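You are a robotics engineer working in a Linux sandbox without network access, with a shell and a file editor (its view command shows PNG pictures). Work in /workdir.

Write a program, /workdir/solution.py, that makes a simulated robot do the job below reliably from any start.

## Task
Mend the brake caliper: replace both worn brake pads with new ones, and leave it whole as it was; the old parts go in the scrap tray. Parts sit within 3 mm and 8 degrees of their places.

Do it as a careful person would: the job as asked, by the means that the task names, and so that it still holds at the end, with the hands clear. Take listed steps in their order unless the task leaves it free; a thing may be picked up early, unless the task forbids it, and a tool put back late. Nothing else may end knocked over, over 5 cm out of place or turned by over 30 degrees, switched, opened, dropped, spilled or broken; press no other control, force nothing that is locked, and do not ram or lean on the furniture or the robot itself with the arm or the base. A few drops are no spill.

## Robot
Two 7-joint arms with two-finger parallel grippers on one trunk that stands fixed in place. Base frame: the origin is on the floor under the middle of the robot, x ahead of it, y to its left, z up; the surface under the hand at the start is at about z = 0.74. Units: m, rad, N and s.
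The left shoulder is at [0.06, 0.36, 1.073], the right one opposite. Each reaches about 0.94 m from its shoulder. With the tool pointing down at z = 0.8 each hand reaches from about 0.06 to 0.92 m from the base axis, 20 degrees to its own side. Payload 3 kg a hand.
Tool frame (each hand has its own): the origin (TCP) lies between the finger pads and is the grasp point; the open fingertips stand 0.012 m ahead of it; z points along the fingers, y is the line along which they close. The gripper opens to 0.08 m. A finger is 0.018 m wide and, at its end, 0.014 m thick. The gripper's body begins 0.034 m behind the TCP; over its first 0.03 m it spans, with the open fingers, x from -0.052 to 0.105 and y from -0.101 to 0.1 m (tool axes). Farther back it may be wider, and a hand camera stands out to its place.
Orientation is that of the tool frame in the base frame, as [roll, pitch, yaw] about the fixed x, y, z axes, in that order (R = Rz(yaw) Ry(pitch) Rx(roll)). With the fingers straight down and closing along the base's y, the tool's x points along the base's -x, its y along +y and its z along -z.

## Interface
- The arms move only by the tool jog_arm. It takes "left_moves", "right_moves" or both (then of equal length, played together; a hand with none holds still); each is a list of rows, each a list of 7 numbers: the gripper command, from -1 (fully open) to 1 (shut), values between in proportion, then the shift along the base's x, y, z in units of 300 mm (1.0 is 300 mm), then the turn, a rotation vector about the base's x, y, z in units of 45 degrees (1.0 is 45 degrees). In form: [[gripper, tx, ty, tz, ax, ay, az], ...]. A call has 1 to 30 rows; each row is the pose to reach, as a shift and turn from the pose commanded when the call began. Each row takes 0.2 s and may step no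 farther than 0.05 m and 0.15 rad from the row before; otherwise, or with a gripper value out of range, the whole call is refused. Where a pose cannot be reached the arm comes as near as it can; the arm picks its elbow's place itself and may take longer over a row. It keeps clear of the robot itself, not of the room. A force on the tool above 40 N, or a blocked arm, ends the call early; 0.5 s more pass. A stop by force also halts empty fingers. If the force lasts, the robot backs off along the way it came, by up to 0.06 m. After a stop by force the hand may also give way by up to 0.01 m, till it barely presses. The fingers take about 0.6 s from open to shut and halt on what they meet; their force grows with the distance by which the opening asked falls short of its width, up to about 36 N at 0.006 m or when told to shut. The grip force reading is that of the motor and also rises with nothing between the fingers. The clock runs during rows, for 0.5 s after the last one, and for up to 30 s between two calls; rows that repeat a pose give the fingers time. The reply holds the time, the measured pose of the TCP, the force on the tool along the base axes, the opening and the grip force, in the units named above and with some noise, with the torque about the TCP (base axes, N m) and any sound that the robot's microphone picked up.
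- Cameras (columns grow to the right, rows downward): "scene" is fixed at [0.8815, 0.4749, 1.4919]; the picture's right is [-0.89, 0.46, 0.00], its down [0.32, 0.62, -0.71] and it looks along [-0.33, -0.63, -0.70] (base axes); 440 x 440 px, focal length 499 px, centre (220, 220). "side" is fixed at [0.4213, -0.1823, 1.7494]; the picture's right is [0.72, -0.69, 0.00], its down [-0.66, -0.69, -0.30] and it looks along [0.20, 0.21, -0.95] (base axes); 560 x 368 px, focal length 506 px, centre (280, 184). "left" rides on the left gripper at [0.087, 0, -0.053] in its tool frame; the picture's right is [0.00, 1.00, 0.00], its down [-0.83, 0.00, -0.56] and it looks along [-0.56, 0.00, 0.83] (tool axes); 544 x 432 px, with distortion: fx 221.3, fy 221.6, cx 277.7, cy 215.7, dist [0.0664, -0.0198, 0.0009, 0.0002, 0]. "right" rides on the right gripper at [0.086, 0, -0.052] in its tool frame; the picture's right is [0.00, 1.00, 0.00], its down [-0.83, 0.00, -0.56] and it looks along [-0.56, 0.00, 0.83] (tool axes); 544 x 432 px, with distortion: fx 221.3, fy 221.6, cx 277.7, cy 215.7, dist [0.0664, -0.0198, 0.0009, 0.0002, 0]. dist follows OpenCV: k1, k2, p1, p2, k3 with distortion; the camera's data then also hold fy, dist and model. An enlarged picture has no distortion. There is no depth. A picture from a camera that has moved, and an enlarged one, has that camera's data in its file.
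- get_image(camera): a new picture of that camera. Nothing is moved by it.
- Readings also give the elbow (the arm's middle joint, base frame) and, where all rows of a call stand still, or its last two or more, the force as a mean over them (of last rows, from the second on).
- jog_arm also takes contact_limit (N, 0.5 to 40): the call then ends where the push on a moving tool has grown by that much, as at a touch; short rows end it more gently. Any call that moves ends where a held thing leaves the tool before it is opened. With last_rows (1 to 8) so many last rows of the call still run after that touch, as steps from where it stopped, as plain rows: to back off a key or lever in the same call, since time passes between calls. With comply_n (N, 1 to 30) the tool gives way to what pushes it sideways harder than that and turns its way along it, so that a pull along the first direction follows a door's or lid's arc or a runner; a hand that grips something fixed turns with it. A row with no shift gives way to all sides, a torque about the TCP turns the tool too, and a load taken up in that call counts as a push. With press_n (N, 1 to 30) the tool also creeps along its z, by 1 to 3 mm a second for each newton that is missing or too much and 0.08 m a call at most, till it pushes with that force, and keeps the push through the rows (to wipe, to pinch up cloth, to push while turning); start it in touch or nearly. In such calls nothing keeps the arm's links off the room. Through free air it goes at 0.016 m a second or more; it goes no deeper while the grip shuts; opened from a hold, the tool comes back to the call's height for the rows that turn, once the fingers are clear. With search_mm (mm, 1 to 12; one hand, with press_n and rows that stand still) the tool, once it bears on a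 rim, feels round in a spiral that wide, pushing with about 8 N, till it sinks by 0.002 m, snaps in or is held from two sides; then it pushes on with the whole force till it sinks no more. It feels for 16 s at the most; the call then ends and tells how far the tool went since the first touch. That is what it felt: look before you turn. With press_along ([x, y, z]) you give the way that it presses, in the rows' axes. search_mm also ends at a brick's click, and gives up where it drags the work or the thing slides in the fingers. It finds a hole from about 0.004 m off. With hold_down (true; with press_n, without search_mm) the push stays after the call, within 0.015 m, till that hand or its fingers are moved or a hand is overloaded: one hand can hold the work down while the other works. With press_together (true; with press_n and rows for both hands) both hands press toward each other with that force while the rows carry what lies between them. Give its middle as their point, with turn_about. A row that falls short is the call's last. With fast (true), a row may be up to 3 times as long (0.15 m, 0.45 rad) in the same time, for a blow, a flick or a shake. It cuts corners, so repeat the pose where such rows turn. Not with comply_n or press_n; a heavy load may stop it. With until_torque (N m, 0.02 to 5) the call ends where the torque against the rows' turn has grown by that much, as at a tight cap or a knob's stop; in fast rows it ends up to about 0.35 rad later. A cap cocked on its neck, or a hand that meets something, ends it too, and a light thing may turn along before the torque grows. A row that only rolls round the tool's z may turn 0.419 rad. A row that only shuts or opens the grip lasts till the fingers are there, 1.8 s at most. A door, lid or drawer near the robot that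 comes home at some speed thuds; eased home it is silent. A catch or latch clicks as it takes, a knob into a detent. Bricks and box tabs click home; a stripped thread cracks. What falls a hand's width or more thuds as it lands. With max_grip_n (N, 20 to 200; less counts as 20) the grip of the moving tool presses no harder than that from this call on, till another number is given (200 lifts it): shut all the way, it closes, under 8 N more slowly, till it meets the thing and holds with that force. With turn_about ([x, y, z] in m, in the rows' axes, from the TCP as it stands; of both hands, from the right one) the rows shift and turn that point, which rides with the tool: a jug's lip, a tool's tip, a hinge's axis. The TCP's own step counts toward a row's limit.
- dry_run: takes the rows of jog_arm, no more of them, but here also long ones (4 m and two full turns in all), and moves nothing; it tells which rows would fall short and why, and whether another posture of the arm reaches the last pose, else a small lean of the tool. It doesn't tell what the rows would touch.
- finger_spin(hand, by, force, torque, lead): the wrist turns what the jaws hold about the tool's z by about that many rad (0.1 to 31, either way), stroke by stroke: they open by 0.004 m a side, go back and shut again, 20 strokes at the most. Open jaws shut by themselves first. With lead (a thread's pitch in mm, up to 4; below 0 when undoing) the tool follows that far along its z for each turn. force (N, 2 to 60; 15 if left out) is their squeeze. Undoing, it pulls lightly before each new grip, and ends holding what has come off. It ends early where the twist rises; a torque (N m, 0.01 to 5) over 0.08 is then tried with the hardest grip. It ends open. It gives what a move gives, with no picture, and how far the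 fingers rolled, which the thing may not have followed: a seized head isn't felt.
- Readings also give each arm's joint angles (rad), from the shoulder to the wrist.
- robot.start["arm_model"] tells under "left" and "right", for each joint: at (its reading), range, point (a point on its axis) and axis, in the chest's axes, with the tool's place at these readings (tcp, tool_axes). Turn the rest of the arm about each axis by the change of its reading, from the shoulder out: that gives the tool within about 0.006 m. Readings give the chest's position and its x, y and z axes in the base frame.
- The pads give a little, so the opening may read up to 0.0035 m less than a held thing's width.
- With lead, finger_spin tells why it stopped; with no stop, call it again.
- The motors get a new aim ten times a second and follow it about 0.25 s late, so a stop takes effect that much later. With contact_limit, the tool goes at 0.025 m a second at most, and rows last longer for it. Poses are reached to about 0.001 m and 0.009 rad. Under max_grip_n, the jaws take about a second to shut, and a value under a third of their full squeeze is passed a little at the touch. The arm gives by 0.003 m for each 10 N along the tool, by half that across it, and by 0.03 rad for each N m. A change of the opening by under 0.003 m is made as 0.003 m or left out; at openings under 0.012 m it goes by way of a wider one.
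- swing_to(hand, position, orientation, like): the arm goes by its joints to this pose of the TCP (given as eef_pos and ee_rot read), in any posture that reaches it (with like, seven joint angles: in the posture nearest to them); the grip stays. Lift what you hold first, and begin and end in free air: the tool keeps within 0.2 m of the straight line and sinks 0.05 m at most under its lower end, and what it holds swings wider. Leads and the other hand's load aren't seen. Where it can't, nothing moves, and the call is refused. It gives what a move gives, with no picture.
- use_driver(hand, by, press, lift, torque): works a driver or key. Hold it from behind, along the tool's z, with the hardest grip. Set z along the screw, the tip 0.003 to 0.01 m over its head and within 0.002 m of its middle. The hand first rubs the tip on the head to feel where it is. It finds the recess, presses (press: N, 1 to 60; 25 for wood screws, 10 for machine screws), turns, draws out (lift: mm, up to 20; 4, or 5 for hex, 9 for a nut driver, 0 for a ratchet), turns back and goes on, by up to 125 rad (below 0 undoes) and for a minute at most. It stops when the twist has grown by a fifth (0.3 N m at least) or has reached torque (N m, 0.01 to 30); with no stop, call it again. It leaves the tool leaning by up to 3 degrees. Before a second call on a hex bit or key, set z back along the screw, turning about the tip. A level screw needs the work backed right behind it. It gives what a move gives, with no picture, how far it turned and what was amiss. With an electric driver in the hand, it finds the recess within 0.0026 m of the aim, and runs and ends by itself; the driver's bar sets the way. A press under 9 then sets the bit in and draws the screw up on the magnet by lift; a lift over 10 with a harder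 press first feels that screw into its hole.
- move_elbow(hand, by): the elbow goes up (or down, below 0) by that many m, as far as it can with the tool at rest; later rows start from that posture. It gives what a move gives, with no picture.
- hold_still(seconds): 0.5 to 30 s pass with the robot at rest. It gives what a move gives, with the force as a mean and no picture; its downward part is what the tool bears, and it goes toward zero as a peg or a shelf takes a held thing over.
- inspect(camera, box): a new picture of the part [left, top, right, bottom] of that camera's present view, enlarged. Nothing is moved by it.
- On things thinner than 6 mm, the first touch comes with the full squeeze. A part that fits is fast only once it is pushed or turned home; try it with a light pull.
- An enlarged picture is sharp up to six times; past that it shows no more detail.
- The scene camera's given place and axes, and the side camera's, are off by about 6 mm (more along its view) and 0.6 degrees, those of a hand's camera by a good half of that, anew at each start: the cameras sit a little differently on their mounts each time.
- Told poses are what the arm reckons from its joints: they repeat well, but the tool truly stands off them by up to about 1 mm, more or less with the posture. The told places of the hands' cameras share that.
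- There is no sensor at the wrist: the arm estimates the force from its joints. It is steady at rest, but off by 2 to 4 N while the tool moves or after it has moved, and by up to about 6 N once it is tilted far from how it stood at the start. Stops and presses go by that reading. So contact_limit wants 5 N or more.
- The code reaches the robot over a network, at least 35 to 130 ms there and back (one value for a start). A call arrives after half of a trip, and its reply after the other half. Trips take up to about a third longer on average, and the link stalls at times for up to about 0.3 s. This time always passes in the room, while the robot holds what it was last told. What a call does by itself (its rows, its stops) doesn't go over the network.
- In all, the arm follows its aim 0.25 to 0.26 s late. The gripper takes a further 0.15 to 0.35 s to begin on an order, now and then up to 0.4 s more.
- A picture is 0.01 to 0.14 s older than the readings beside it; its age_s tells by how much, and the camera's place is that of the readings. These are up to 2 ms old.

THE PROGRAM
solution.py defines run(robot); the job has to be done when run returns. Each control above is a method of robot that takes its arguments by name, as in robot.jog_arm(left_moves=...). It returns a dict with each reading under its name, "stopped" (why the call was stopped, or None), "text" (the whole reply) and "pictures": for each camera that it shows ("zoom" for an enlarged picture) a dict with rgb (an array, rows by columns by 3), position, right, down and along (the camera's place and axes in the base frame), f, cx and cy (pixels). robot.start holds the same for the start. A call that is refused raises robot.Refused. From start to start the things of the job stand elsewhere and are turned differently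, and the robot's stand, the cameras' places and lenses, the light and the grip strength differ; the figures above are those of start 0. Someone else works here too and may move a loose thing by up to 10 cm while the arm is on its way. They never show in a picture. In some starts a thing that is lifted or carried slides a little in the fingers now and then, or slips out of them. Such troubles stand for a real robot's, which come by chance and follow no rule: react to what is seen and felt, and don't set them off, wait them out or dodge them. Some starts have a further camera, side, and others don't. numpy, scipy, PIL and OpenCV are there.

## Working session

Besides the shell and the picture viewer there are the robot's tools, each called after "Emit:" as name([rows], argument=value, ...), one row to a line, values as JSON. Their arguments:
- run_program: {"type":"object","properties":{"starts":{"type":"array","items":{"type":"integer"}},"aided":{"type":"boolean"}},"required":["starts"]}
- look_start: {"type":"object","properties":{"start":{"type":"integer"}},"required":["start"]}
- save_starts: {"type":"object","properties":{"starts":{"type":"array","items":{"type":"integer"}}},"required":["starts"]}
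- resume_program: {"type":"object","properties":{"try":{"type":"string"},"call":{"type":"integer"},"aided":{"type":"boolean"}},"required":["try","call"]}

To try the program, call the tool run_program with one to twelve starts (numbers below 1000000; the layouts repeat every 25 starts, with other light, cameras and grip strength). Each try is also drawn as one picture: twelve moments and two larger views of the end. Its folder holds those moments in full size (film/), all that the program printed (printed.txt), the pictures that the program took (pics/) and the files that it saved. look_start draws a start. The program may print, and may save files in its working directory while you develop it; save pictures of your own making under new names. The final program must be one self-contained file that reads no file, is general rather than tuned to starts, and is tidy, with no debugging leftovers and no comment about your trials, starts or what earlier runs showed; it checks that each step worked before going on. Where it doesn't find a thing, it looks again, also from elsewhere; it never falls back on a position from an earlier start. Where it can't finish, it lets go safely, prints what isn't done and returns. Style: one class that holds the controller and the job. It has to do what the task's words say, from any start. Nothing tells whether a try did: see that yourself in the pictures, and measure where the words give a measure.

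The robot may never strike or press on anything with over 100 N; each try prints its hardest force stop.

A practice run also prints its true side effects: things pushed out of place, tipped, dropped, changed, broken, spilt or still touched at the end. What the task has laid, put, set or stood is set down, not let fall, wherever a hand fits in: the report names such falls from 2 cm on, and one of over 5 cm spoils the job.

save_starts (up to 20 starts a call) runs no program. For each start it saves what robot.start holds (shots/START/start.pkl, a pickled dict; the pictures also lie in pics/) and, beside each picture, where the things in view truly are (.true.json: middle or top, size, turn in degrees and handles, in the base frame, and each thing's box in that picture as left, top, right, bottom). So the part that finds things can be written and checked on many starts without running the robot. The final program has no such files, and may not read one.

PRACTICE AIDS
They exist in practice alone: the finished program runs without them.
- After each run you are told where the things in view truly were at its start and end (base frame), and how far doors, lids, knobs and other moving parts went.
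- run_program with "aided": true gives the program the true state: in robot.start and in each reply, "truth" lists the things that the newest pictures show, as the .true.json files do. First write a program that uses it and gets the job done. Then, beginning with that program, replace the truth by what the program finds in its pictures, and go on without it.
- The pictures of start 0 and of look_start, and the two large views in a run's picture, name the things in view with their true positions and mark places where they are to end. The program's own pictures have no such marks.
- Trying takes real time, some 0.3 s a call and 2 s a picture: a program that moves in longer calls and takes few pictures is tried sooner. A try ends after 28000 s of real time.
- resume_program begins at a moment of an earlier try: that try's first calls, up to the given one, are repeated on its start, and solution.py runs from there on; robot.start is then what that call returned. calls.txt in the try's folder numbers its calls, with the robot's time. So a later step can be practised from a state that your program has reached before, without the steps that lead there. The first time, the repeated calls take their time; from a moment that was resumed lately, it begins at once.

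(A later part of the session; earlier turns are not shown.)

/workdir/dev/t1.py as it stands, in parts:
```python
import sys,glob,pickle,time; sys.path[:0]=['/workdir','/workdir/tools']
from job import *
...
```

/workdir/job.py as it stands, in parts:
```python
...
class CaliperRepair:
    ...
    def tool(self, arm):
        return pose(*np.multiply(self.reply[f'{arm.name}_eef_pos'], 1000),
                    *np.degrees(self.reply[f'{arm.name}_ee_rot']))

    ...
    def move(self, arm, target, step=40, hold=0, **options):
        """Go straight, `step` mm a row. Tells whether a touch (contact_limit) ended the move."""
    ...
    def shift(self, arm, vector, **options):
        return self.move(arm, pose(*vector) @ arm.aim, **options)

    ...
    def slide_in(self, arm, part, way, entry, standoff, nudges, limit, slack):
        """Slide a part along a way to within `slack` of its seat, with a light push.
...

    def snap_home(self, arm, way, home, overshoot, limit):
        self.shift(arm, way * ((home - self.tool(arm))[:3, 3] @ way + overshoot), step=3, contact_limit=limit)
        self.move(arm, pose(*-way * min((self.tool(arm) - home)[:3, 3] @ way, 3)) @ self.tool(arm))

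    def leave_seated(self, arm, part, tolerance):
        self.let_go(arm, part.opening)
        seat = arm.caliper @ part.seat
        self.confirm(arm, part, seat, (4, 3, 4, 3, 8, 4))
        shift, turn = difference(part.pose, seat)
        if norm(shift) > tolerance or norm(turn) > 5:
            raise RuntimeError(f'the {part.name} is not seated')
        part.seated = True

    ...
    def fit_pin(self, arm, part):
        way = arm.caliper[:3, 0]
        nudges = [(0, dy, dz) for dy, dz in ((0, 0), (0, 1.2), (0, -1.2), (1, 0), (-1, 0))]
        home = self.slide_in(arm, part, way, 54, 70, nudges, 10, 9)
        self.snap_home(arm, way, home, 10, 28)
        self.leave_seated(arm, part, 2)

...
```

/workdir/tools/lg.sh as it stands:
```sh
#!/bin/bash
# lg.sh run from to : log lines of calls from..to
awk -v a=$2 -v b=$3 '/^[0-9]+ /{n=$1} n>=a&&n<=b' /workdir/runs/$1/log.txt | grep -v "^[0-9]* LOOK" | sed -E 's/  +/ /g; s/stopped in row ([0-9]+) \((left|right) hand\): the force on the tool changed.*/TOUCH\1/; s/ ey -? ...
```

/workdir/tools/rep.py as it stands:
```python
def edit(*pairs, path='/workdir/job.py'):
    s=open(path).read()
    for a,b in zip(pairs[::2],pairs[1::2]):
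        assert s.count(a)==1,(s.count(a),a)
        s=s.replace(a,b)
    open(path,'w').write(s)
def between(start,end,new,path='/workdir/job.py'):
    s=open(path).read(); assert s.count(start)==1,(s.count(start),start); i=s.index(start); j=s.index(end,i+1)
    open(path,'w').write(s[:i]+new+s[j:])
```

View /tmp/a.png

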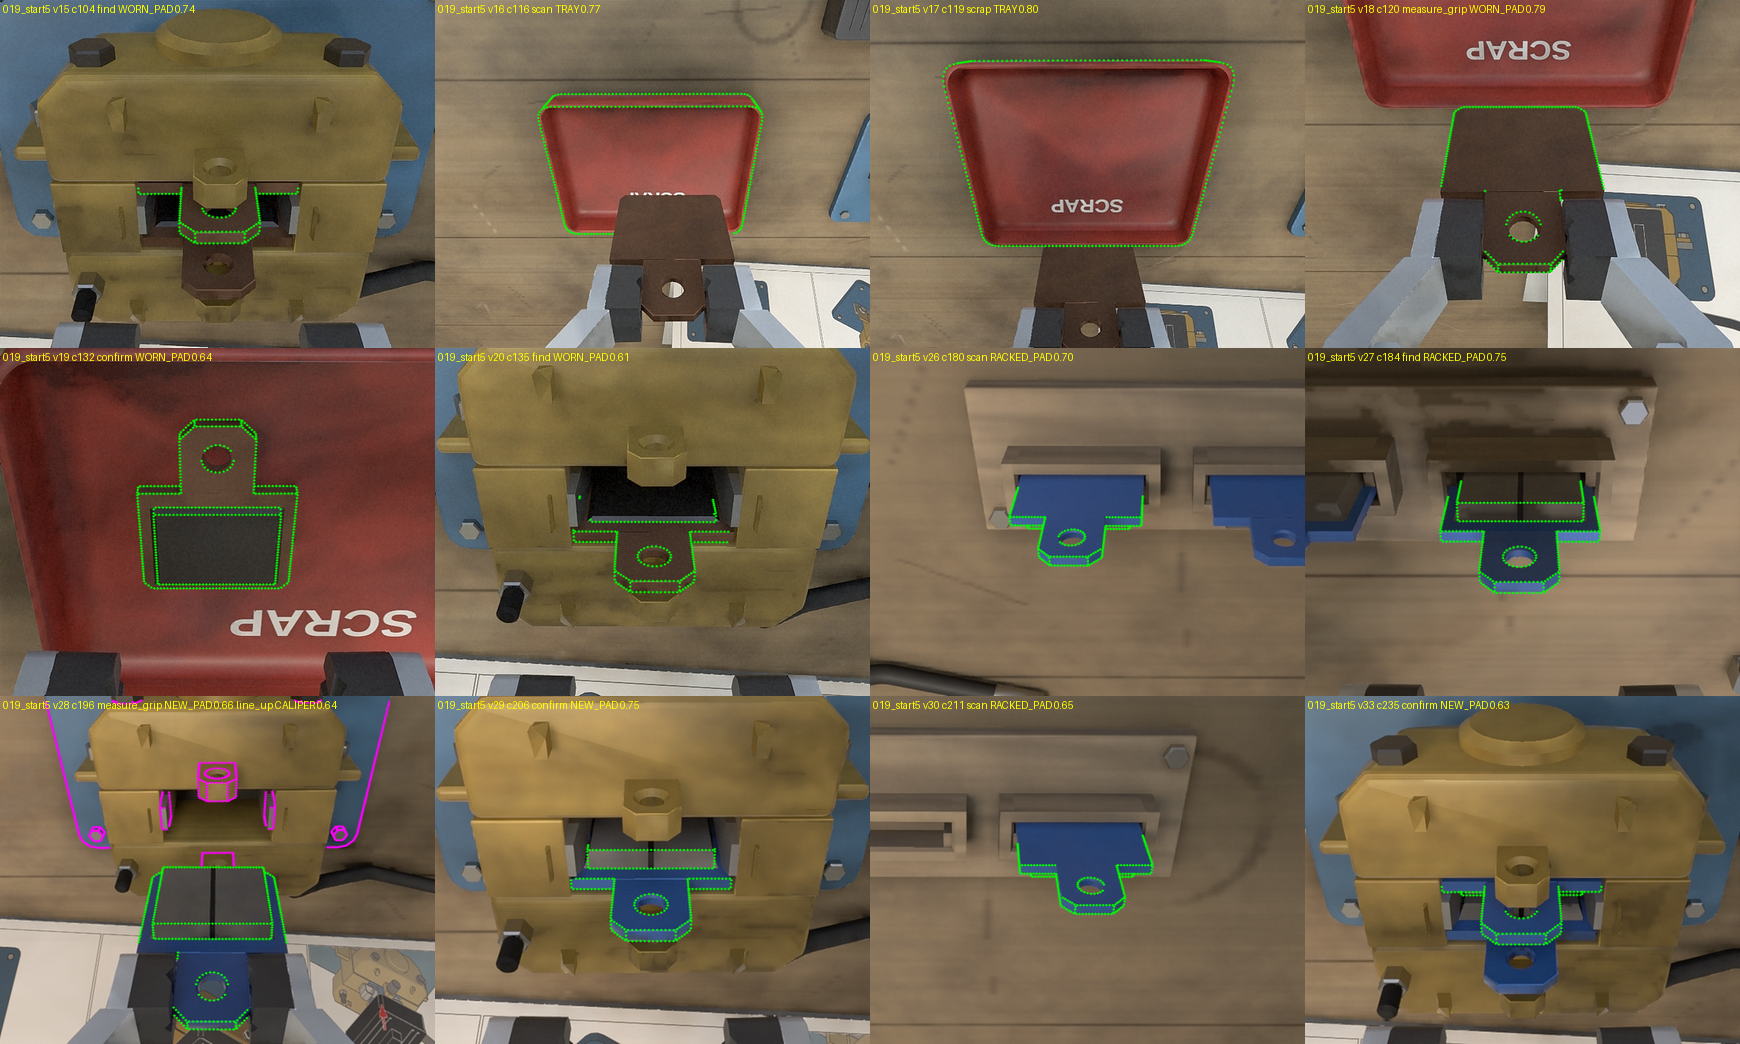

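```bash
cd /workdir; cat > /tmp/e.py <<'E'
import sys; sys.path[:0]=['/workdir/tools']
from rep import *
between('    def snap_home(','    def leave_seated(','''    def snap_home(self, arm, way, home, overshoot, limit):
        """Push a part firmly until it is heard to snap in."""
        for extra in (0, 3):
            self.shift(arm, way * ((home - self.tool(arm))[:3, 3] @ way + overshoot + extra),
                       step=3, contact_limit=limit + extra)
            snapped = 'snap' in self.reply['text']
            self.move(arm, self.tool(arm))
            if snapped:
                return
        raise RuntimeError(f'the {arm.held.name} did not snap in')

''')
edit("self.slide_in(arm, part, way, 54, 70, nudges, 10, 9)","self.slide_in(arm, part, way, 54, 74, nudges, 10, 28)")
E
python3 /tmp/e.py; cat > solution.py <<'E'
import sys; sys.path[:0]=['/workdir/dev']
import importlib, wrap; importlib.reload(wrap)
run = wrap.run
E
```

```text
(no output)
```

Emit:
run_program(starts=[0,1,3,7,8,10,11,25], aided=true)

```text
start 0: the program ran to its end; ended at 343 s after 273 calls; force stops 0; side effects: none; picture: runs/021_start0/film.png
truly, at the start (base frame, m): new brake pad middle [0.629, 0.209, 0.776], turned -90.0 degrees; new brake pad middle [0.629, 0.141, 0.776], turned -90.0 degrees; dust cover middle [0.655, -0.06, 0.828], turned -90.0 degrees; scrap tray top [0.645, -0.325, 0.744], turned -90.0 degrees; scrap tray middle [0.645, -0.325, 0.754], turned -90.0 degrees
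truly, at the end (base frame, m): new brake pad middle [0.649, -0.06, 0.8], turned -90.0 degrees; new brake pad middle [0.661, -0.06, 0.8], turned 90.0 degrees; dust cover middle [0.655, -0.06, 0.828], turned -90.0 degrees; worn brake pad middle [0.637, -0.36, 0.746], turned -90.0 degrees; worn brake pad middle [0.639, -0.29, 0.746], turned 90.0 degrees; scrap tray top [0.645, -0.325, 0.744], turned -90.0 degrees; black plug middle [0.527, -0.635, 0.746], turned -180.0 degrees; blue plug middle [0.459, -0.65, 0.746], turned -180.0 degrees; scrap tray middle [0.645, -0.325, 0.754], turned -90.0 degrees; yellow plug middle [0.597, -0.645, 0.746], turned -180.0 degrees

start 1: the program ran to its end; ended at 293 s after 249 calls; force stops 0; side effects: none; picture: runs/021_start1/film.png
truly, at the start (base frame, m): new brake pad middle [0.729, 0.259, 0.776], turned -90.0 degrees; new brake pad middle [0.729, 0.191, 0.776], turned -90.0 degrees; dust cover middle [0.755, -0.01, 0.828], turned -90.0 degrees; scrap tray top [0.745, -0.275, 0.744], turned -90.0 degrees
truly, at the end (base frame, m): new brake pad middle [0.749, -0.01, 0.8], turned -90.0 degrees; new brake pad middle [0.761, -0.01, 0.8], turned 90.0 degrees; pad spring middle [0.755, -0.01, 0.816], turned -90.0 degrees; pad pin middle [0.747, -0.01, 0.819], turned -90.0 degrees; dust cover middle [0.596, -0.121, 0.758], turned -90.0 degrees; worn brake pad middle [0.738, -0.31, 0.746], turned -90.0 degrees; worn brake pad middle [0.739, -0.24, 0.746], turned 90.0 degrees; scrap tray top [0.745, -0.275, 0.744], turned -90.0 degrees; scrap tray middle [0.745, -0.275, 0.754], turned -90.0 degrees; leaflet middle [1.024, 0.036, 0.873], turned -76.0 degrees
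[248] pad pin: the pad pin did not snap in
elf.safe_level(arm) - arm.aim[2, 3])), step=10)
    ~~~~~~~~~~^^^^^^^^^^^^^^^^^^^^^^^^^^^^^^^^^^^^^^^^^^^^^^^^^^^^^^^^^^^^^^^^^^^^^^^^^^
  File "/workdir/job.py", line 492, in shift
    return self.move(arm, pose(*vector) @ arm.aim, **options)
           ~~~~~~~~~^^^^^^^^^^^^^^^^^^^^^^^^^^^^^^^^^^^^^^^^^
  File "/workdir/job.py", line 488, in move
    raise RuntimeError(stopped)
RuntimeError: stopped in row 4 (right hand): the held thing left the tool; the commanded pose is now the measured one

start 3: the program ran to its end; ended at 344 s after 275 calls; force stops 1, the hardest at 40 N; side effects: none; picture: runs/021_start3/film.png
truly, at the start (base frame, m): new brake pad middle [0.579, 0.209, 0.776], turned -90.0 degrees; new brake pad middle [0.579, 0.141, 0.776], turned -90.0 degrees; dust cover middle [0.605, -0.06, 0.828], turned -90.0 degrees; scrap tray top [0.595, -0.325, 0.744], turned -90.0 degrees; scrap tray middle [0.595, -0.325, 0.754], turned -90.0 degrees; leaflet middle [0.909, -0.002, 0.873], turned -92.0 degrees
truly, at the end (base frame, m): new brake pad middle [0.598, -0.06, 0.8], turned -90.0 degrees; new brake pad middle [0.611, -0.06, 0.8], turned 90.0 degrees; dust cover middle [0.605, -0.06, 0.828], turned -90.0 degrees; worn brake pad middle [0.588, -0.359, 0.746], turned -90.0 degrees; worn brake pad middle [0.589, -0.289, 0.746], turned 90.0 degrees; scrap tray top [0.595, -0.325, 0.744], turned -90.0 degrees; scrap tray middle [0.595, -0.325, 0.754], turned -90.0 degrees; black plug middle [0.477, -0.635, 0.746], turned -180.0 degrees; blue plug middle [0.409, -0.65, 0.746], turned -180.0 degrees; yellow plug middle [0.547, -0.645, 0.746], turned -180.0 degrees

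start 7: the program ran to its end; ended at 352 s after 318 calls; force stops 0; side effects: none; picture: runs/021_start7/film.png
truly, at the start (base frame, m): new brake pad middle [0.629, 0.359, 0.776], turned -90.0 degrees; new brake pad middle [0.629, 0.291, 0.776], turned -90.0 degrees; dust cover middle [0.655, 0.09, 0.828], turned -90.0 degrees; scrap tray top [0.645, -0.175, 0.744], turned -90.0 degrees; scrap tray middle [0.645, -0.175, 0.754], turned -90.0 degrees; leaflet middle [0.916, 0.025, 0.873], turned -102.0 degrees
truly, at the end (base frame, m): new brake pad middle [0.648, 0.09, 0.8], turned -90.0 degrees; new brake pad middle [0.662, 0.09, 0.8], turned 90.0 degrees; pad spring middle [0.654, 0.09, 0.816], turned -90.0 degrees; pad pin middle [0.645, 0.09, 0.819], turned -89.0 degrees; dust cover middle [0.494, 0.2, 0.758], turned -90.0 degrees; worn brake pad middle [0.638, -0.209, 0.746], turned -90.0 degrees; worn brake pad middle [0.639, -0.14, 0.746], turned 90.0 degrees; scrap tray top [0.645, -0.175, 0.744], turned -90.0 degrees; scrap tray middle [0.645, -0.175, 0.754], turned -90.0 degrees; leaflet middle [0.916, 0.025, 0.873], turned -102.0 degrees; black plug middle [0.527, -0.485, 0.746], turned -180.0 degrees; blue plug middle [0.459, -0.5, 0.746], turned -180.0 degrees; yellow plug middle [0.597, -0.495, 0.746], turned -180.0 degrees
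[250] pad spring: the pad spring does not go in
[286] pad spring: the pad spring does not go in
[317] pad pin: the pad pin did not snap in
self.safe_level(arm) - arm.aim[2, 3])), step=10)
    ~~~~~~~~~~^^^^^^^^^^^^^^^^^^^^^^^^^^^^^^^^^^^^^^^^^^^^^^^^^^^^^^^^^^^^^^^^^^^^^^^^^^
  File "/workdir/job.py", line 492, in shift
    return self.move(arm, pose(*vector) @ arm.aim, **options)
           ~~~~~~~~~^^^^^^^^^^^^^^^^^^^^^^^^^^^^^^^^^^^^^^^^^
  File "/workdir/job.py", line 488, in move
    raise RuntimeError(stopped)
RuntimeError: stopped in row 4 (left hand): the held thing left the tool; the commanded pose is now the measured one

start 8: the program ran to its end; ended at 353 s after 282 calls; force stops 0; side effects: none; picture: runs/021_start8/film.png
truly, at the start (base frame, m): new brake pad middle [0.729, 0.309, 0.776], turned -90.0 degrees; new brake pad middle [0.729, 0.241, 0.776], turned -90.0 degrees; dust cover middle [0.755, 0.04, 0.828], turned -90.0 degrees; scrap tray top [0.745, -0.225, 0.744], turned -90.0 degrees; scrap tray middle [0.745, -0.225, 0.754], turned -90.0 degrees
truly, at the end (base frame, m): new brake pad middle [0.749, 0.04, 0.8], turned -90.0 degrees; new brake pad middle [0.761, 0.04, 0.8], turned 90.0 degrees; dust cover middle [0.755, 0.04, 0.828], turned 90.0 degrees; worn brake pad middle [0.74, -0.261, 0.746], turned -90.0 degrees; worn brake pad middle [0.742, -0.189, 0.746], turned 90.0 degrees; scrap tray top [0.745, -0.225, 0.744], turned -90.0 degrees; blue plug middle [0.559, -0.55, 0.746], turned -180.0 degrees; black plug middle [0.627, -0.535, 0.746], turned -180.0 degrees; scrap tray middle [0.745, -0.225, 0.754], turned -90.0 degrees; yellow plug middle [0.697, -0.545, 0.746], turned -180.0 degrees

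start 10: the program ran to its end; ended at 331 s after 272 calls; force stops 0; side effects: none; picture: runs/021_start10/film.png
truly, at the start (base frame, m): new brake pad middle [0.579, 0.309, 0.776], turned -90.0 degrees; new brake pad middle [0.579, 0.241, 0.776], turned -90.0 degrees; dust cover middle [0.605, 0.04, 0.828], turned -90.0 degrees; scrap tray top [0.595, -0.225, 0.744], turned -90.0 degrees; scrap tray middle [0.595, -0.225, 0.754], turned -90.0 degrees; leaflet middle [0.839, -0.014, 0.873], turned -95.0 degrees
truly, at the end (base frame, m): new brake pad middle [0.599, 0.04, 0.8], turned -90.0 degrees; new brake pad middle [0.611, 0.04, 0.8], turned 90.0 degrees; dust cover middle [0.605, 0.04, 0.828], turned -90.0 degrees; worn brake pad middle [0.589, -0.26, 0.746], turned -90.0 degrees; worn brake pad middle [0.59, -0.19, 0.746], turned 90.0 degrees; scrap tray top [0.595, -0.225, 0.744], turned -90.0 degrees; scrap tray middle [0.595, -0.225, 0.754], turned -90.0 degrees; black plug middle [0.477, -0.535, 0.746], turned -180.0 degrees; blue plug middle [0.409, -0.55, 0.746], turned -180.0 degrees; yellow plug middle [0.547, -0.545, 0.746], turned -180.0 degrees

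start 11: the program ran to its end; ended at 324 s after 272 calls; force stops 0; side effects: none; picture: runs/021_start11/film.png
truly, at the start (base frame, m): new brake pad middle [0.579, 0.359, 0.776], turned -90.0 degrees; new brake pad middle [0.579, 0.291, 0.776], turned -90.0 degrees; dust cover middle [0.605, 0.09, 0.828], turned -90.0 degrees; scrap tray top [0.595, -0.175, 0.744], turned -90.0 degrees; scrap tray middle [0.595, -0.175, 0.754], turned -90.0 degrees; leaflet middle [0.852, 0.12, 0.873], turned -80.0 degrees
truly, at the end (base frame, m): new brake pad middle [0.598, 0.091, 0.8], turned -90.0 degrees; new brake pad middle [0.611, 0.09, 0.8], turned 90.0 degrees; dust cover middle [0.605, 0.09, 0.828], turned -90.0 degrees; worn brake pad middle [0.588, -0.211, 0.746], turned -90.0 degrees; worn brake pad middle [0.588, -0.141, 0.746], turned 90.0 degrees; scrap tray top [0.595, -0.175, 0.744], turned -90.0 degrees; scrap tray middle [0.595, -0.175, 0.754], turned -90.0 degrees; black plug middle [0.477, -0.485, 0.746], turned -180.0 degrees; blue plug middle [0.409, -0.5, 0.746], turned -180.0 degrees; yellow plug middle [0.547, -0.495, 0.746], turned -180.0 degrees

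start 25: the program ran to its end; ended at 335 s after 274 calls; force stops 0; side effects: none; picture: runs/021_start25/film.png
truly, at the start (base frame, m): new brake pad middle [0.629, 0.209, 0.776], turned -90.0 degrees; new brake pad middle [0.629, 0.141, 0.776], turned -90.0 degrees; dust cover middle [0.655, -0.06, 0.828], turned -90.0 degrees; scrap tray top [0.645, -0.325, 0.744], turned -90.0 degrees; scrap tray middle [0.645, -0.325, 0.754], turned -90.0 degrees
truly, at the end (base frame, m): new brake pad middle [0.649, -0.06, 0.8], turned -90.0 degrees; new brake pad middle [0.662, -0.06, 0.8], turned 90.0 degrees; dust cover middle [0.655, -0.06, 0.828], turned -90.0 degrees; worn brake pad middle [0.64, -0.36, 0.746], turned -90.0 degrees; worn brake pad middle [0.642, -0.29, 0.746], turned 90.0 degrees; scrap tray top [0.645, -0.325, 0.744], turned -90.0 degrees; black plug middle [0.527, -0.635, 0.746], turned -180.0 degrees; blue plug middle [0.459, -0.65, 0.746], turned -180.0 degrees; scrap tray middle [0.645, -0.325, 0.754], turned -90.0 degrees; yellow plug middle [0.597, -0.645, 0.746], turned -180.0 degrees
```

```bash
cd /workdir; for s in 0 1 3 7 8 10 11 25; do echo "== $s"; grep -A40 "fit_pin/slide_in/line_up" runs/021_start$s/log.txt | grep "fit_pin/slide_in [lr]\|snap_home\|measure_grip PIN\|confirm PIN" | sed -E 's/  +/ /g; s/stopped in row ([0-9]+) \((left|right) hand\): the force on the tool changed.*/TOUCH\1/; s/ ey -?[0-9.]+//; s/fit_pin.//' | cut -c1-150; done; grep -h "T dust" runs/021_start8/log.txt; grep -h "passed its limi" runs/021_start3/log.txt | cut -c1-200
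```

```text
== 0
 fit v35 measure_grip PIN 0.68 [557.4 -60. 818.7 0.3 -0.8 0.2] d [-0.6 0.2 0.2 -0.1 -0.9 0.2]
244 slide_in r t 303.9 [599.2 -59.3 824.9 0.1 0.8 0.2] F [ 1.1 1. -1. ] w 10.6 g 36 TOUCH14
245 snap_home/shift r t 306.7 [622.1 -59.2 824.6 -0.5 1.5 0.2] F [-19.9 -4.3 2.7] w 10.6 g 36 heard: snap
246 snap_home r t 307.5 [622. -59.3 824.8 -0.5 1.7 0.2] F [-1.1 -0.2 -3.1] w 10.6 g 36 
 fit v36 confirm PIN 0.69 [629.9 -59.2 819.2 -0. 0.1 0.3] d [-0.4 0.1 -0.1 -0. 0.1 0.1]
267 fit_cover/snap_home/shift r t 332.6 [655. -59.2 827.9 -0.4 -0.4 -0.1] F [-13.7 -7.8 30.3] w 61.6 g 36 heard: snap
268 fit_cover/snap_home r t 333.4 [655. -59.2 827.9 -0.3 -0.4 -0.1] F [ 2.8 1.8 -5.2] w 61.6 g 36 
== 1
 fit v35 measure_grip PIN 0.67 [656. -9.2 819.3 0.2 0. 0.1] d [-0.2 0.1 -0.2 -0.1 0. 0.1]
244 slide_in r t 286.1 [699.1 -8.6 825.2 -0.5 0.5 0.5] F [ 0.9 1.3 -1.4] w 10.8 g 30 TOUCH14
245 snap_home/shift r t 288.9 [721.7 -8.6 824.3 -0.4 0.5 0.2] F [-23.8 -7.3 2.9] w 10.8 g 30 
246 snap_home r t 289.6 [721.6 -9. 824.5 -0.2 0.2 0.4] F [ 1.3 0.7 -1.4] w 10.8 g 30 
247 snap_home/shift r t 291.1 [721.7 -8.8 824.5 -0.4 0.4 0.2] F [-4.8 0.4 2.1] w 10.8 g 30 TOUCH4
248 snap_home r t 291.8 [721.7 -8.8 824.5 -0.4 0.4 0.2] F [-4.9 0.2 2.5] w 10.8 g 30 
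 self.snap_home(arm, way, home, 10, 28)
 File "/workdir/job.py", line 805, in snap_home
== 3
 fit v35 measure_grip PIN 0.60 [505.9 -59.5 818.6 -0.3 -0.4 0.3] d [-0.1 -0.2 0.2 0.1 -0. -0.2]
245 slide_in r t 303.8 [549.5 -59. 824.5 0.4 -0. -0.5] F [-0.9 1.1 -0.2] w 10.6 g 41 TOUCH14
246 snap_home/shift r t 306.6 [571.9 -59.2 824.1 0.1 0.5 -0.4] F [-20.9 -2.3 5.5] w 10.6 g 41 heard: snap
247 snap_home r t 307.4 [571.8 -59.4 824.3 0.1 0.4 -0.2] F [ 1.5 3.5 -2.4] w 10.6 g 40 
 fit v36 confirm PIN 0.69 [579.8 -59.5 819.2 -0.1 0.2 -0.1] d [-0.5 0.2 0.5 -0.1 0.2 -0.1]
269 fit_cover/snap_home/shift r t 333.7 [604.7 -59.6 827.5 0. -0.5 0.2] F [-1.2 0. 2.6] w 61.5 g 41 heard: snap | TOUCH6
270 fit_cover/snap_home r t 334.5 [604.7 -59.6 827.5 0. -0.5 0.2] F [-0.7 0.3 1.3] w 61.5 g 41 
== 7
 fit v45 measure_grip PIN 0.65 [557. 90. 819. -0.3 0.1 0.2] d [-0.1 0.2 -0.1 -0.1 -0.2 -0.1]
313 slide_in l t 344.7 [599.7 89.9 826. -0.2 0.1 0.1] F [-1.6 -1.4 -0.9] w 10.6 g 33 TOUCH14
314 snap_home/shift l t 347.4 [621.9 89.2 824.8 0. 0.6 0.2] F [-27.7 4.1 2.6] w 10.6 g 33 
315 snap_home l t 348.2 [621.9 89.2 824.8 -0. 0.4 0.2] F [-3.5 0.1 -1.3] w 10.6 g 33 
316 snap_home/shift l t 349.9 [621.9 89.2 824.9 0.2 0.7 0.1] F [-6.9 0.7 0.2] w 10.6 g 33 TOUCH5
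317 snap_home l t 350.7 [621.9 89.2 824.8 0.1 0.4 0.2] F [-6.5 0.8 1. ] w 10.6 g 33 
 self.snap_home(arm, way, home, 10, 28)
 File "/workdir/job.py", line 805, in snap_home
== 8
 fit v35 measure_grip PIN 0.63 [656. 41. 818.6 0.2 -0.1 0.1] d [ 0.1 0.2 -0.3 -0.1 -0.3 -0.2]
242 slide_in l t 293.8 [699.6 40. 824.4 0.2 0.4 -0.2] F [ 2. 0.9 -0.6] w 10.5 g 42 TOUCH14
243 snap_home/shift l t 296.8 [721.1 39.8 824.6 0.2 0.3 -0.1] F [ 0.1 0.6 -1. ] w 10.5 g 42 heard: snap | TOUCH11
244 snap_home l t 297.6 [721.1 40. 824.7 0.2 0.5 -0.3] F [ 0.5 -2.5 -3.2] w 10.5 g 41 
 fit v36 confirm PIN 0.73 [729.6 40.6 818.2 0. 0.9 -0.5] d [-0.9 0.4 -1.2 0. 0.9 -0.6]
== 10
 fit v35 measure_grip PIN 0.59 [507.3 40.5 817.6 -0.3 -0.4 0.2] d [ 0.6 -0.1 -0.2 0.1 -0.4 0. ]
242 slide_in l t 292.1 [549.4 40.8 824.8 -0.4 -0. -0.2] F [ 0.1 0.9 -2. ] w 10.6 g 37 TOUCH14
243 snap_home/shift l t 294.8 [571.6 40.4 824.5 -0. 0.8 -0.4] F [-25.5 5.7 3.9] w 10.8 g 37 heard: snap
244 snap_home l t 295.8 [571.5 40.4 824.5 -0. 0.9 -0.3] F [-1.6 2.1 -3.6] w 10.6 g 37 
 fit v36 confirm PIN 0.65 [579.9 40.4 818.6 0. -0.1 0.2] d [-0.5 -0.1 0. 0. -0.1 0.2]
266 fit_cover/snap_home/shift l t 320.3 [604.3 40.5 827.7 -0.2 0.5 0.1] F [-13.3 10.4 32.3] w 61.6 g 37 heard: snap
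267 fit_cover/snap_home l t 321.1 [604.3 40.5 827.7 -0.2 0.5 0.1] F [-0.4 2.3 -0.6] w 61.6 g 37 
== 11
 fit v35 measure_grip PIN 0.67 [506. 90.3 817.5 0.3 0. -0.2] d [-0.1 -0.1 -0. 0. -0.2 0.1]
242 slide_in l t 285.5 [549.7 90.5 825.4 0. 0.5 -0.2] F [-0.9 3. 0.5] w 10.8 g 30 TOUCH14
243 snap_home/shift l t 288.3 [572. 89.9 824.5 0.3 0.9 0. ] F [-18.9 5.3 3.6] w 10.8 g 31 heard: snap
244 snap_home l t 289.0 [571.9 89.9 824.5 0.1 0.4 0.2] F [1.1 4.5 0.7] w 10.8 g 31 
 fit v36 confirm PIN 0.72 [580. 90.3 818.5 0.1 0.5 0.5] d [-0.2 0.2 -0.3 0.1 0.5 0.6]
266 fit_cover/snap_home/shift l t 313.6 [605.1 90.5 828.5 -0.3 0.5 -0.3] F [-12.9 9.5 33.9] w 61.6 g 32 heard: snap
267 fit_cover/snap_home l t 314.3 [605.1 90.5 828.5 -0.3 0.5 -0.3] F [1.6 4.1 1.4] w 61.6 g 31 
== 25
 fit v35 measure_grip PIN 0.67 [556.4 -60. 818.4 0.2 -0.6 0.3] d [-0.4 0.3 -0. -0.1 -0.4 -0.2]
244 slide_in r t 293.2 [599.7 -59.4 825.1 -0.4 0.2 -0.3] F [-0.4 0.6 -1.9] w 10.8 g 30 TOUCH14
245 snap_home/shift r t 295.9 [621.7 -59.5 825.2 -0.3 0.6 -0.1] F [-21.2 -0.9 3.3] w 10.8 g 30 heard: snap
246 snap_home r t 296.8 [621.6 -59.9 825.5 -0.2 0.4 0.1] F [ 2.1 4.5 -2.7] w 10.8 g 30 
 fit v36 confirm PIN 0.72 [629.6 -60.1 819.2 -0.1 0.3 -0. ] d [-0.4 -0.2 0.1 -0.1 0.3 0.1]
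268 fit_cover/snap_home/shift r t 324.3 [653.6 -59.7 827.3 -0.2 -0.1 0. ] F [-13.7 -8.6 31.4] w 61.7 g 30 heard: snap
269 fit_cover/snap_home r t 325.1 [653.6 -59.8 827.3 -0.2 -0.2 0. ] F [ 5.8 2.2 -2.9] w 61.7 g 29 
        T dust cover (0.755, 0.04, 0.828) -90.0 0
        T dust cover (0.595, 0.15, 0.773) -90.0 0
        T dust cover (0.595, 0.15, 0.758) -90.0 0
        T dust cover (0.584, 0.223, 0.758) -74.0 0
        T dust cover (0.581, 0.24, 0.758) -72.0 0
        T dust cover (0.754, 0.042, 0.861) 90.0 0
        T dust cover (0.755, 0.04, 0.828) 90.0 0
50 set_aside/lower r t 54.7 [415.4 -50.2 752.9   0.1   4.4  -0.4] F [0.7 1.8 0.1] w 10.6 g 41 ey -0.25 stopped in row 4 (right hand): the force on the tool passed its limit at 40 N (the readings are f
```

```bash
cd /workdir; for s in 0 1 3 7 8 10 11 25; do grep "confirm NEW" runs/021_start$s/log.txt | sed -E 's/  +/ /g' | cut -d' ' -f6,13- | tr '\n' ' '; echo; done; tools/lg.sh 021_start7 168 178 | grep -v approach;  tools/lg.sh 021_start7 194 232 | grep -v "approach\|travel"
```

```text
0.65 -179.7] d [1. 0.3 0.7 0.1 1. 0.1] 0.59 d [ 0.1 -0.5 0.7 0.1 -0.7 -0.1] 
0.68 -179.9] d [ 0.8 -0.5 0.1 0. 1.4 -0.1] 0.58 d [ 0.1 0.5 0.3 -0.1 -0.6 -0.1] 
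0.66 -180. ] d [ 0.7 0.4 0.3 -0.1 1.3 0. ] 0.60 d [ 0.2 -0.2 0.7 0. 0. -0.8] 
0.63 -179.9] d [0.8 0.3 0.6 0.1 2.9 0. ] 0.60 ] d [ 0.4 -0.6 0.6 0.1 -0.2 -0. ] 
0.64 -180. ] d [ 0.8 0.2 0.8 -0.1 1.2 -0. ] 0.62 ] d [ 0.3 0. 0.5 -0. -0.9 -0. ] 
0.65 -179.8] d [ 0.7 0.1 0.6 -0.2 1. 0.2] 0.59 d [ 0.3 -0.5 0.6 0. 0.3 -0.2] 
0.60 d [ 0.8 -0.6 0.5 -0.1 1.2 0. ] 0.48 ] d [ 0.5 0.7 0.7 -0.2 -0.4 0.1] 
0.65 -180. ] d [ 0.9 0.2 0.4 -0. 2.5 0.1] 0.60 ] d [ 0.3 -0.2 0.8 0.1 -1.2 0.1] 
169 fit_pad/slide_in l t 205.8 [664.5 89.2 824.8 1. 0. -0. ] F [ 1.7 -0.2 1.7] w 19.8 g 33 
170 fit_pad/shift l t 206.6 [664.5 89.2 824.8 1. 0.1 -0. ] F [ 2.1 -0.6 0.3] w 19.8 g 33 
171 fit_pad/shift l t 207.3 [664.6 89.1 824.8 1. 0.2 -0. ] F [-0.8 -0.4 1. ] w 19.8 g 32 
172 fit_pad/shift l t 208.6 [665.7 89.3 825. 1. 0.3 -0. ] F [-1.7 -0.3 1.2] w 19.8 g 33 TOUCH2
173 fit_pad/leave_seated/let_go/open_to l t 210.3 [665.7 91.6 825.1 1.1 0.3 0. ] F [-3. 3.8 2. ] w 29.0 g 0 
174 fit_pad/leave_seated/let_go/shift l t 211.7 [664.9 89.6 872.3 1. 0.3 -0. ] F [-1. -1.2 0.2] w 29.7 g 0 
 T new brake pad (0.662, 0.09, 0.8) 90.0 2
 fit v26 confirm NEW_PAD 0.63 [ 663.5 89.5 810.8 0.1 2.9 -179.9] d [0.8 0.3 0.6 0.1 2.9 0. ]
177 pick/find/seek/travel/shift l t 213.5 [664.7 89.5 929.7 1. 0.2 -0. ] F [-1.4 -0.7 -1. ] w 37.6 g 0 
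178 pick/find/seek/travel l t 215.4 [584.1 319.7 929.5 -0.3 -0.1 -0.4] F [-0.6 -1.7 0.2] w 37.6 g 0 
 T new brake pad (0.648, 0.09, 0.86) -90.0 1
 fit v29 measure_grip NEW_PAD 0.71 [644.7 89.7 870. -0.4 0.4 -0.2] d [ 0.2 0.2 -0.2 0. 0.3 0.1]
 fit v29 line_up CALIPER 0.62 [655. 89.5 810. 0. -0. 0.1] d [-0. -0.3 -0.3 -0. -0. 0. ]
198 fit_pad/slide_in l t 239.7 [646.6 89.3 825.4 0.1 -0.5 0.2] F [-1.5 0.5 1.4] w 19.5 g 33 TOUCH15
199 fit_pad/shift l t 240.4 [646.7 89.3 825.5 0.1 -0.4 0.2] F [-3.6 0.6 0. ] w 19.5 g 33 
200 fit_pad/shift l t 241.2 [646.6 89.4 826.7 0. -0.5 0.2] F [-1.1 0.3 -0.1] w 19.5 g 33 
201 fit_pad/shift l t 242.2 [646.5 89.1 825.6 0.1 -0.6 0.2] F [-1.1 0. 2.9] w 19.5 g 33 
202 fit_pad/leave_seated/let_go/open_to l t 243.9 [646.8 90. 825.5 0. -0.6 0.2] F [-2.5 2.4 5.4] w 29.4 g 0 
203 fit_pad/leave_seated/let_go/shift l t 245.3 [646. 89.7 871.6 0.1 -0.6 0.2] F [-1.2 0.6 -1.3] w 29.7 g 0 
 T new brake pad (0.649, 0.09, 0.8) -90.0 2
 fit v30 confirm NEW_PAD 0.60 [645.7 89.1 810.8 0.1 -0.2 0. ] d [ 0.4 -0.6 0.6 0.1 -0.2 -0. ]
 fit v31 find SPRING 0.64 [516. 9.3 739.4 -0. -0.2 0.1] d [-0.2 0.1 -0.6 -0. -0.1 -0. ]
211 pick l t 252.3 [516.2 9.6 756.2 0. -0.1 0.3] F [-0.8 -0.2 0.8] w 73.9 g 0 
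212 pick l t 254.0 [516.2 9.6 756.4 0. -0.1 0.3] F [-0.6 -0.2 0.8] w 51.2 g 33 
213 pick l t 254.9 [516.2 9.6 756.4 0. -0.1 0.3] F [-0.7 -0.3 0.8] w 51.2 g 32 
214 pick/shift l t 256.5 [516. 10.1 791.3 0. -0.1 0.3] F [-0.5 -0.1 -1.1] w 51.2 g 33 
 T pad spring (0.655, 0.09, 0.85) -90.0 0
 fit v32 measure_grip SPRING 0.69 [655.4 89.4 843.2 0.1 -0.1 -0. ] d [ 0. 0.3 -0.5 -0.1 -0.1 0.1]
 fit v32 line_up CALIPER 0.61 [654.9 89.7 810. 0. -0. 0.1] d [-0.1 -0. -0.2 -0. -0. 0. ]
221 fit_spring/slide_in l t 263.5 [655.8 89.5 845.3 0.1 0. 0.2] F [-1.9 -0.9 -0.8] w 51.2 g 33 TOUCH3
222 fit_spring/slide_in l t 264.2 [654. 89.7 848.1 -0.4 0.6 0.7] F [-1.7 -0.3 -1.1] w 51.2 g 33 
 T pad spring (0.655, 0.09, 0.852) -90.0 1
 fit v33 measure_grip SPRING 0.73 [654.4 90.2 845.2 -0.2 0.4 0.4] d [ 0. -0. -0. -0.1 -0.1 0. ]
 fit v33 line_up CALIPER 0.62 [654.8 89.7 810.1 0. -0. 0.1] d [-0.2 -0. -0.2 -0. -0. -0. ]
228 fit_spring/slide_in l t 269.0 [656.3 89.7 845.5 0.1 0. 0.2] F [-0.4 -0.3 0.9] w 51.2 g 33 TOUCH4
229 fit_spring/slide_in l t 269.8 [656.3 90. 847.7 0.1 0. 0.7] F [-1.2 -0.5 -0.2] w 51.2 g 33 
 T pad spring (0.654, 0.091, 0.854) -90.0 1
 fit v34 measure_grip SPRING 0.68 [654.2 90.4 847.5 0.2 0.1 0.4] d [-0. 0. 0. 0. -0.1 0. ]
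 fit v34 line_up CALIPER 0.60 [654.9 89.9 810.2 0. -0. 0.1] d [-0.2 0.1 -0.1 -0. -0. 0. ]
```

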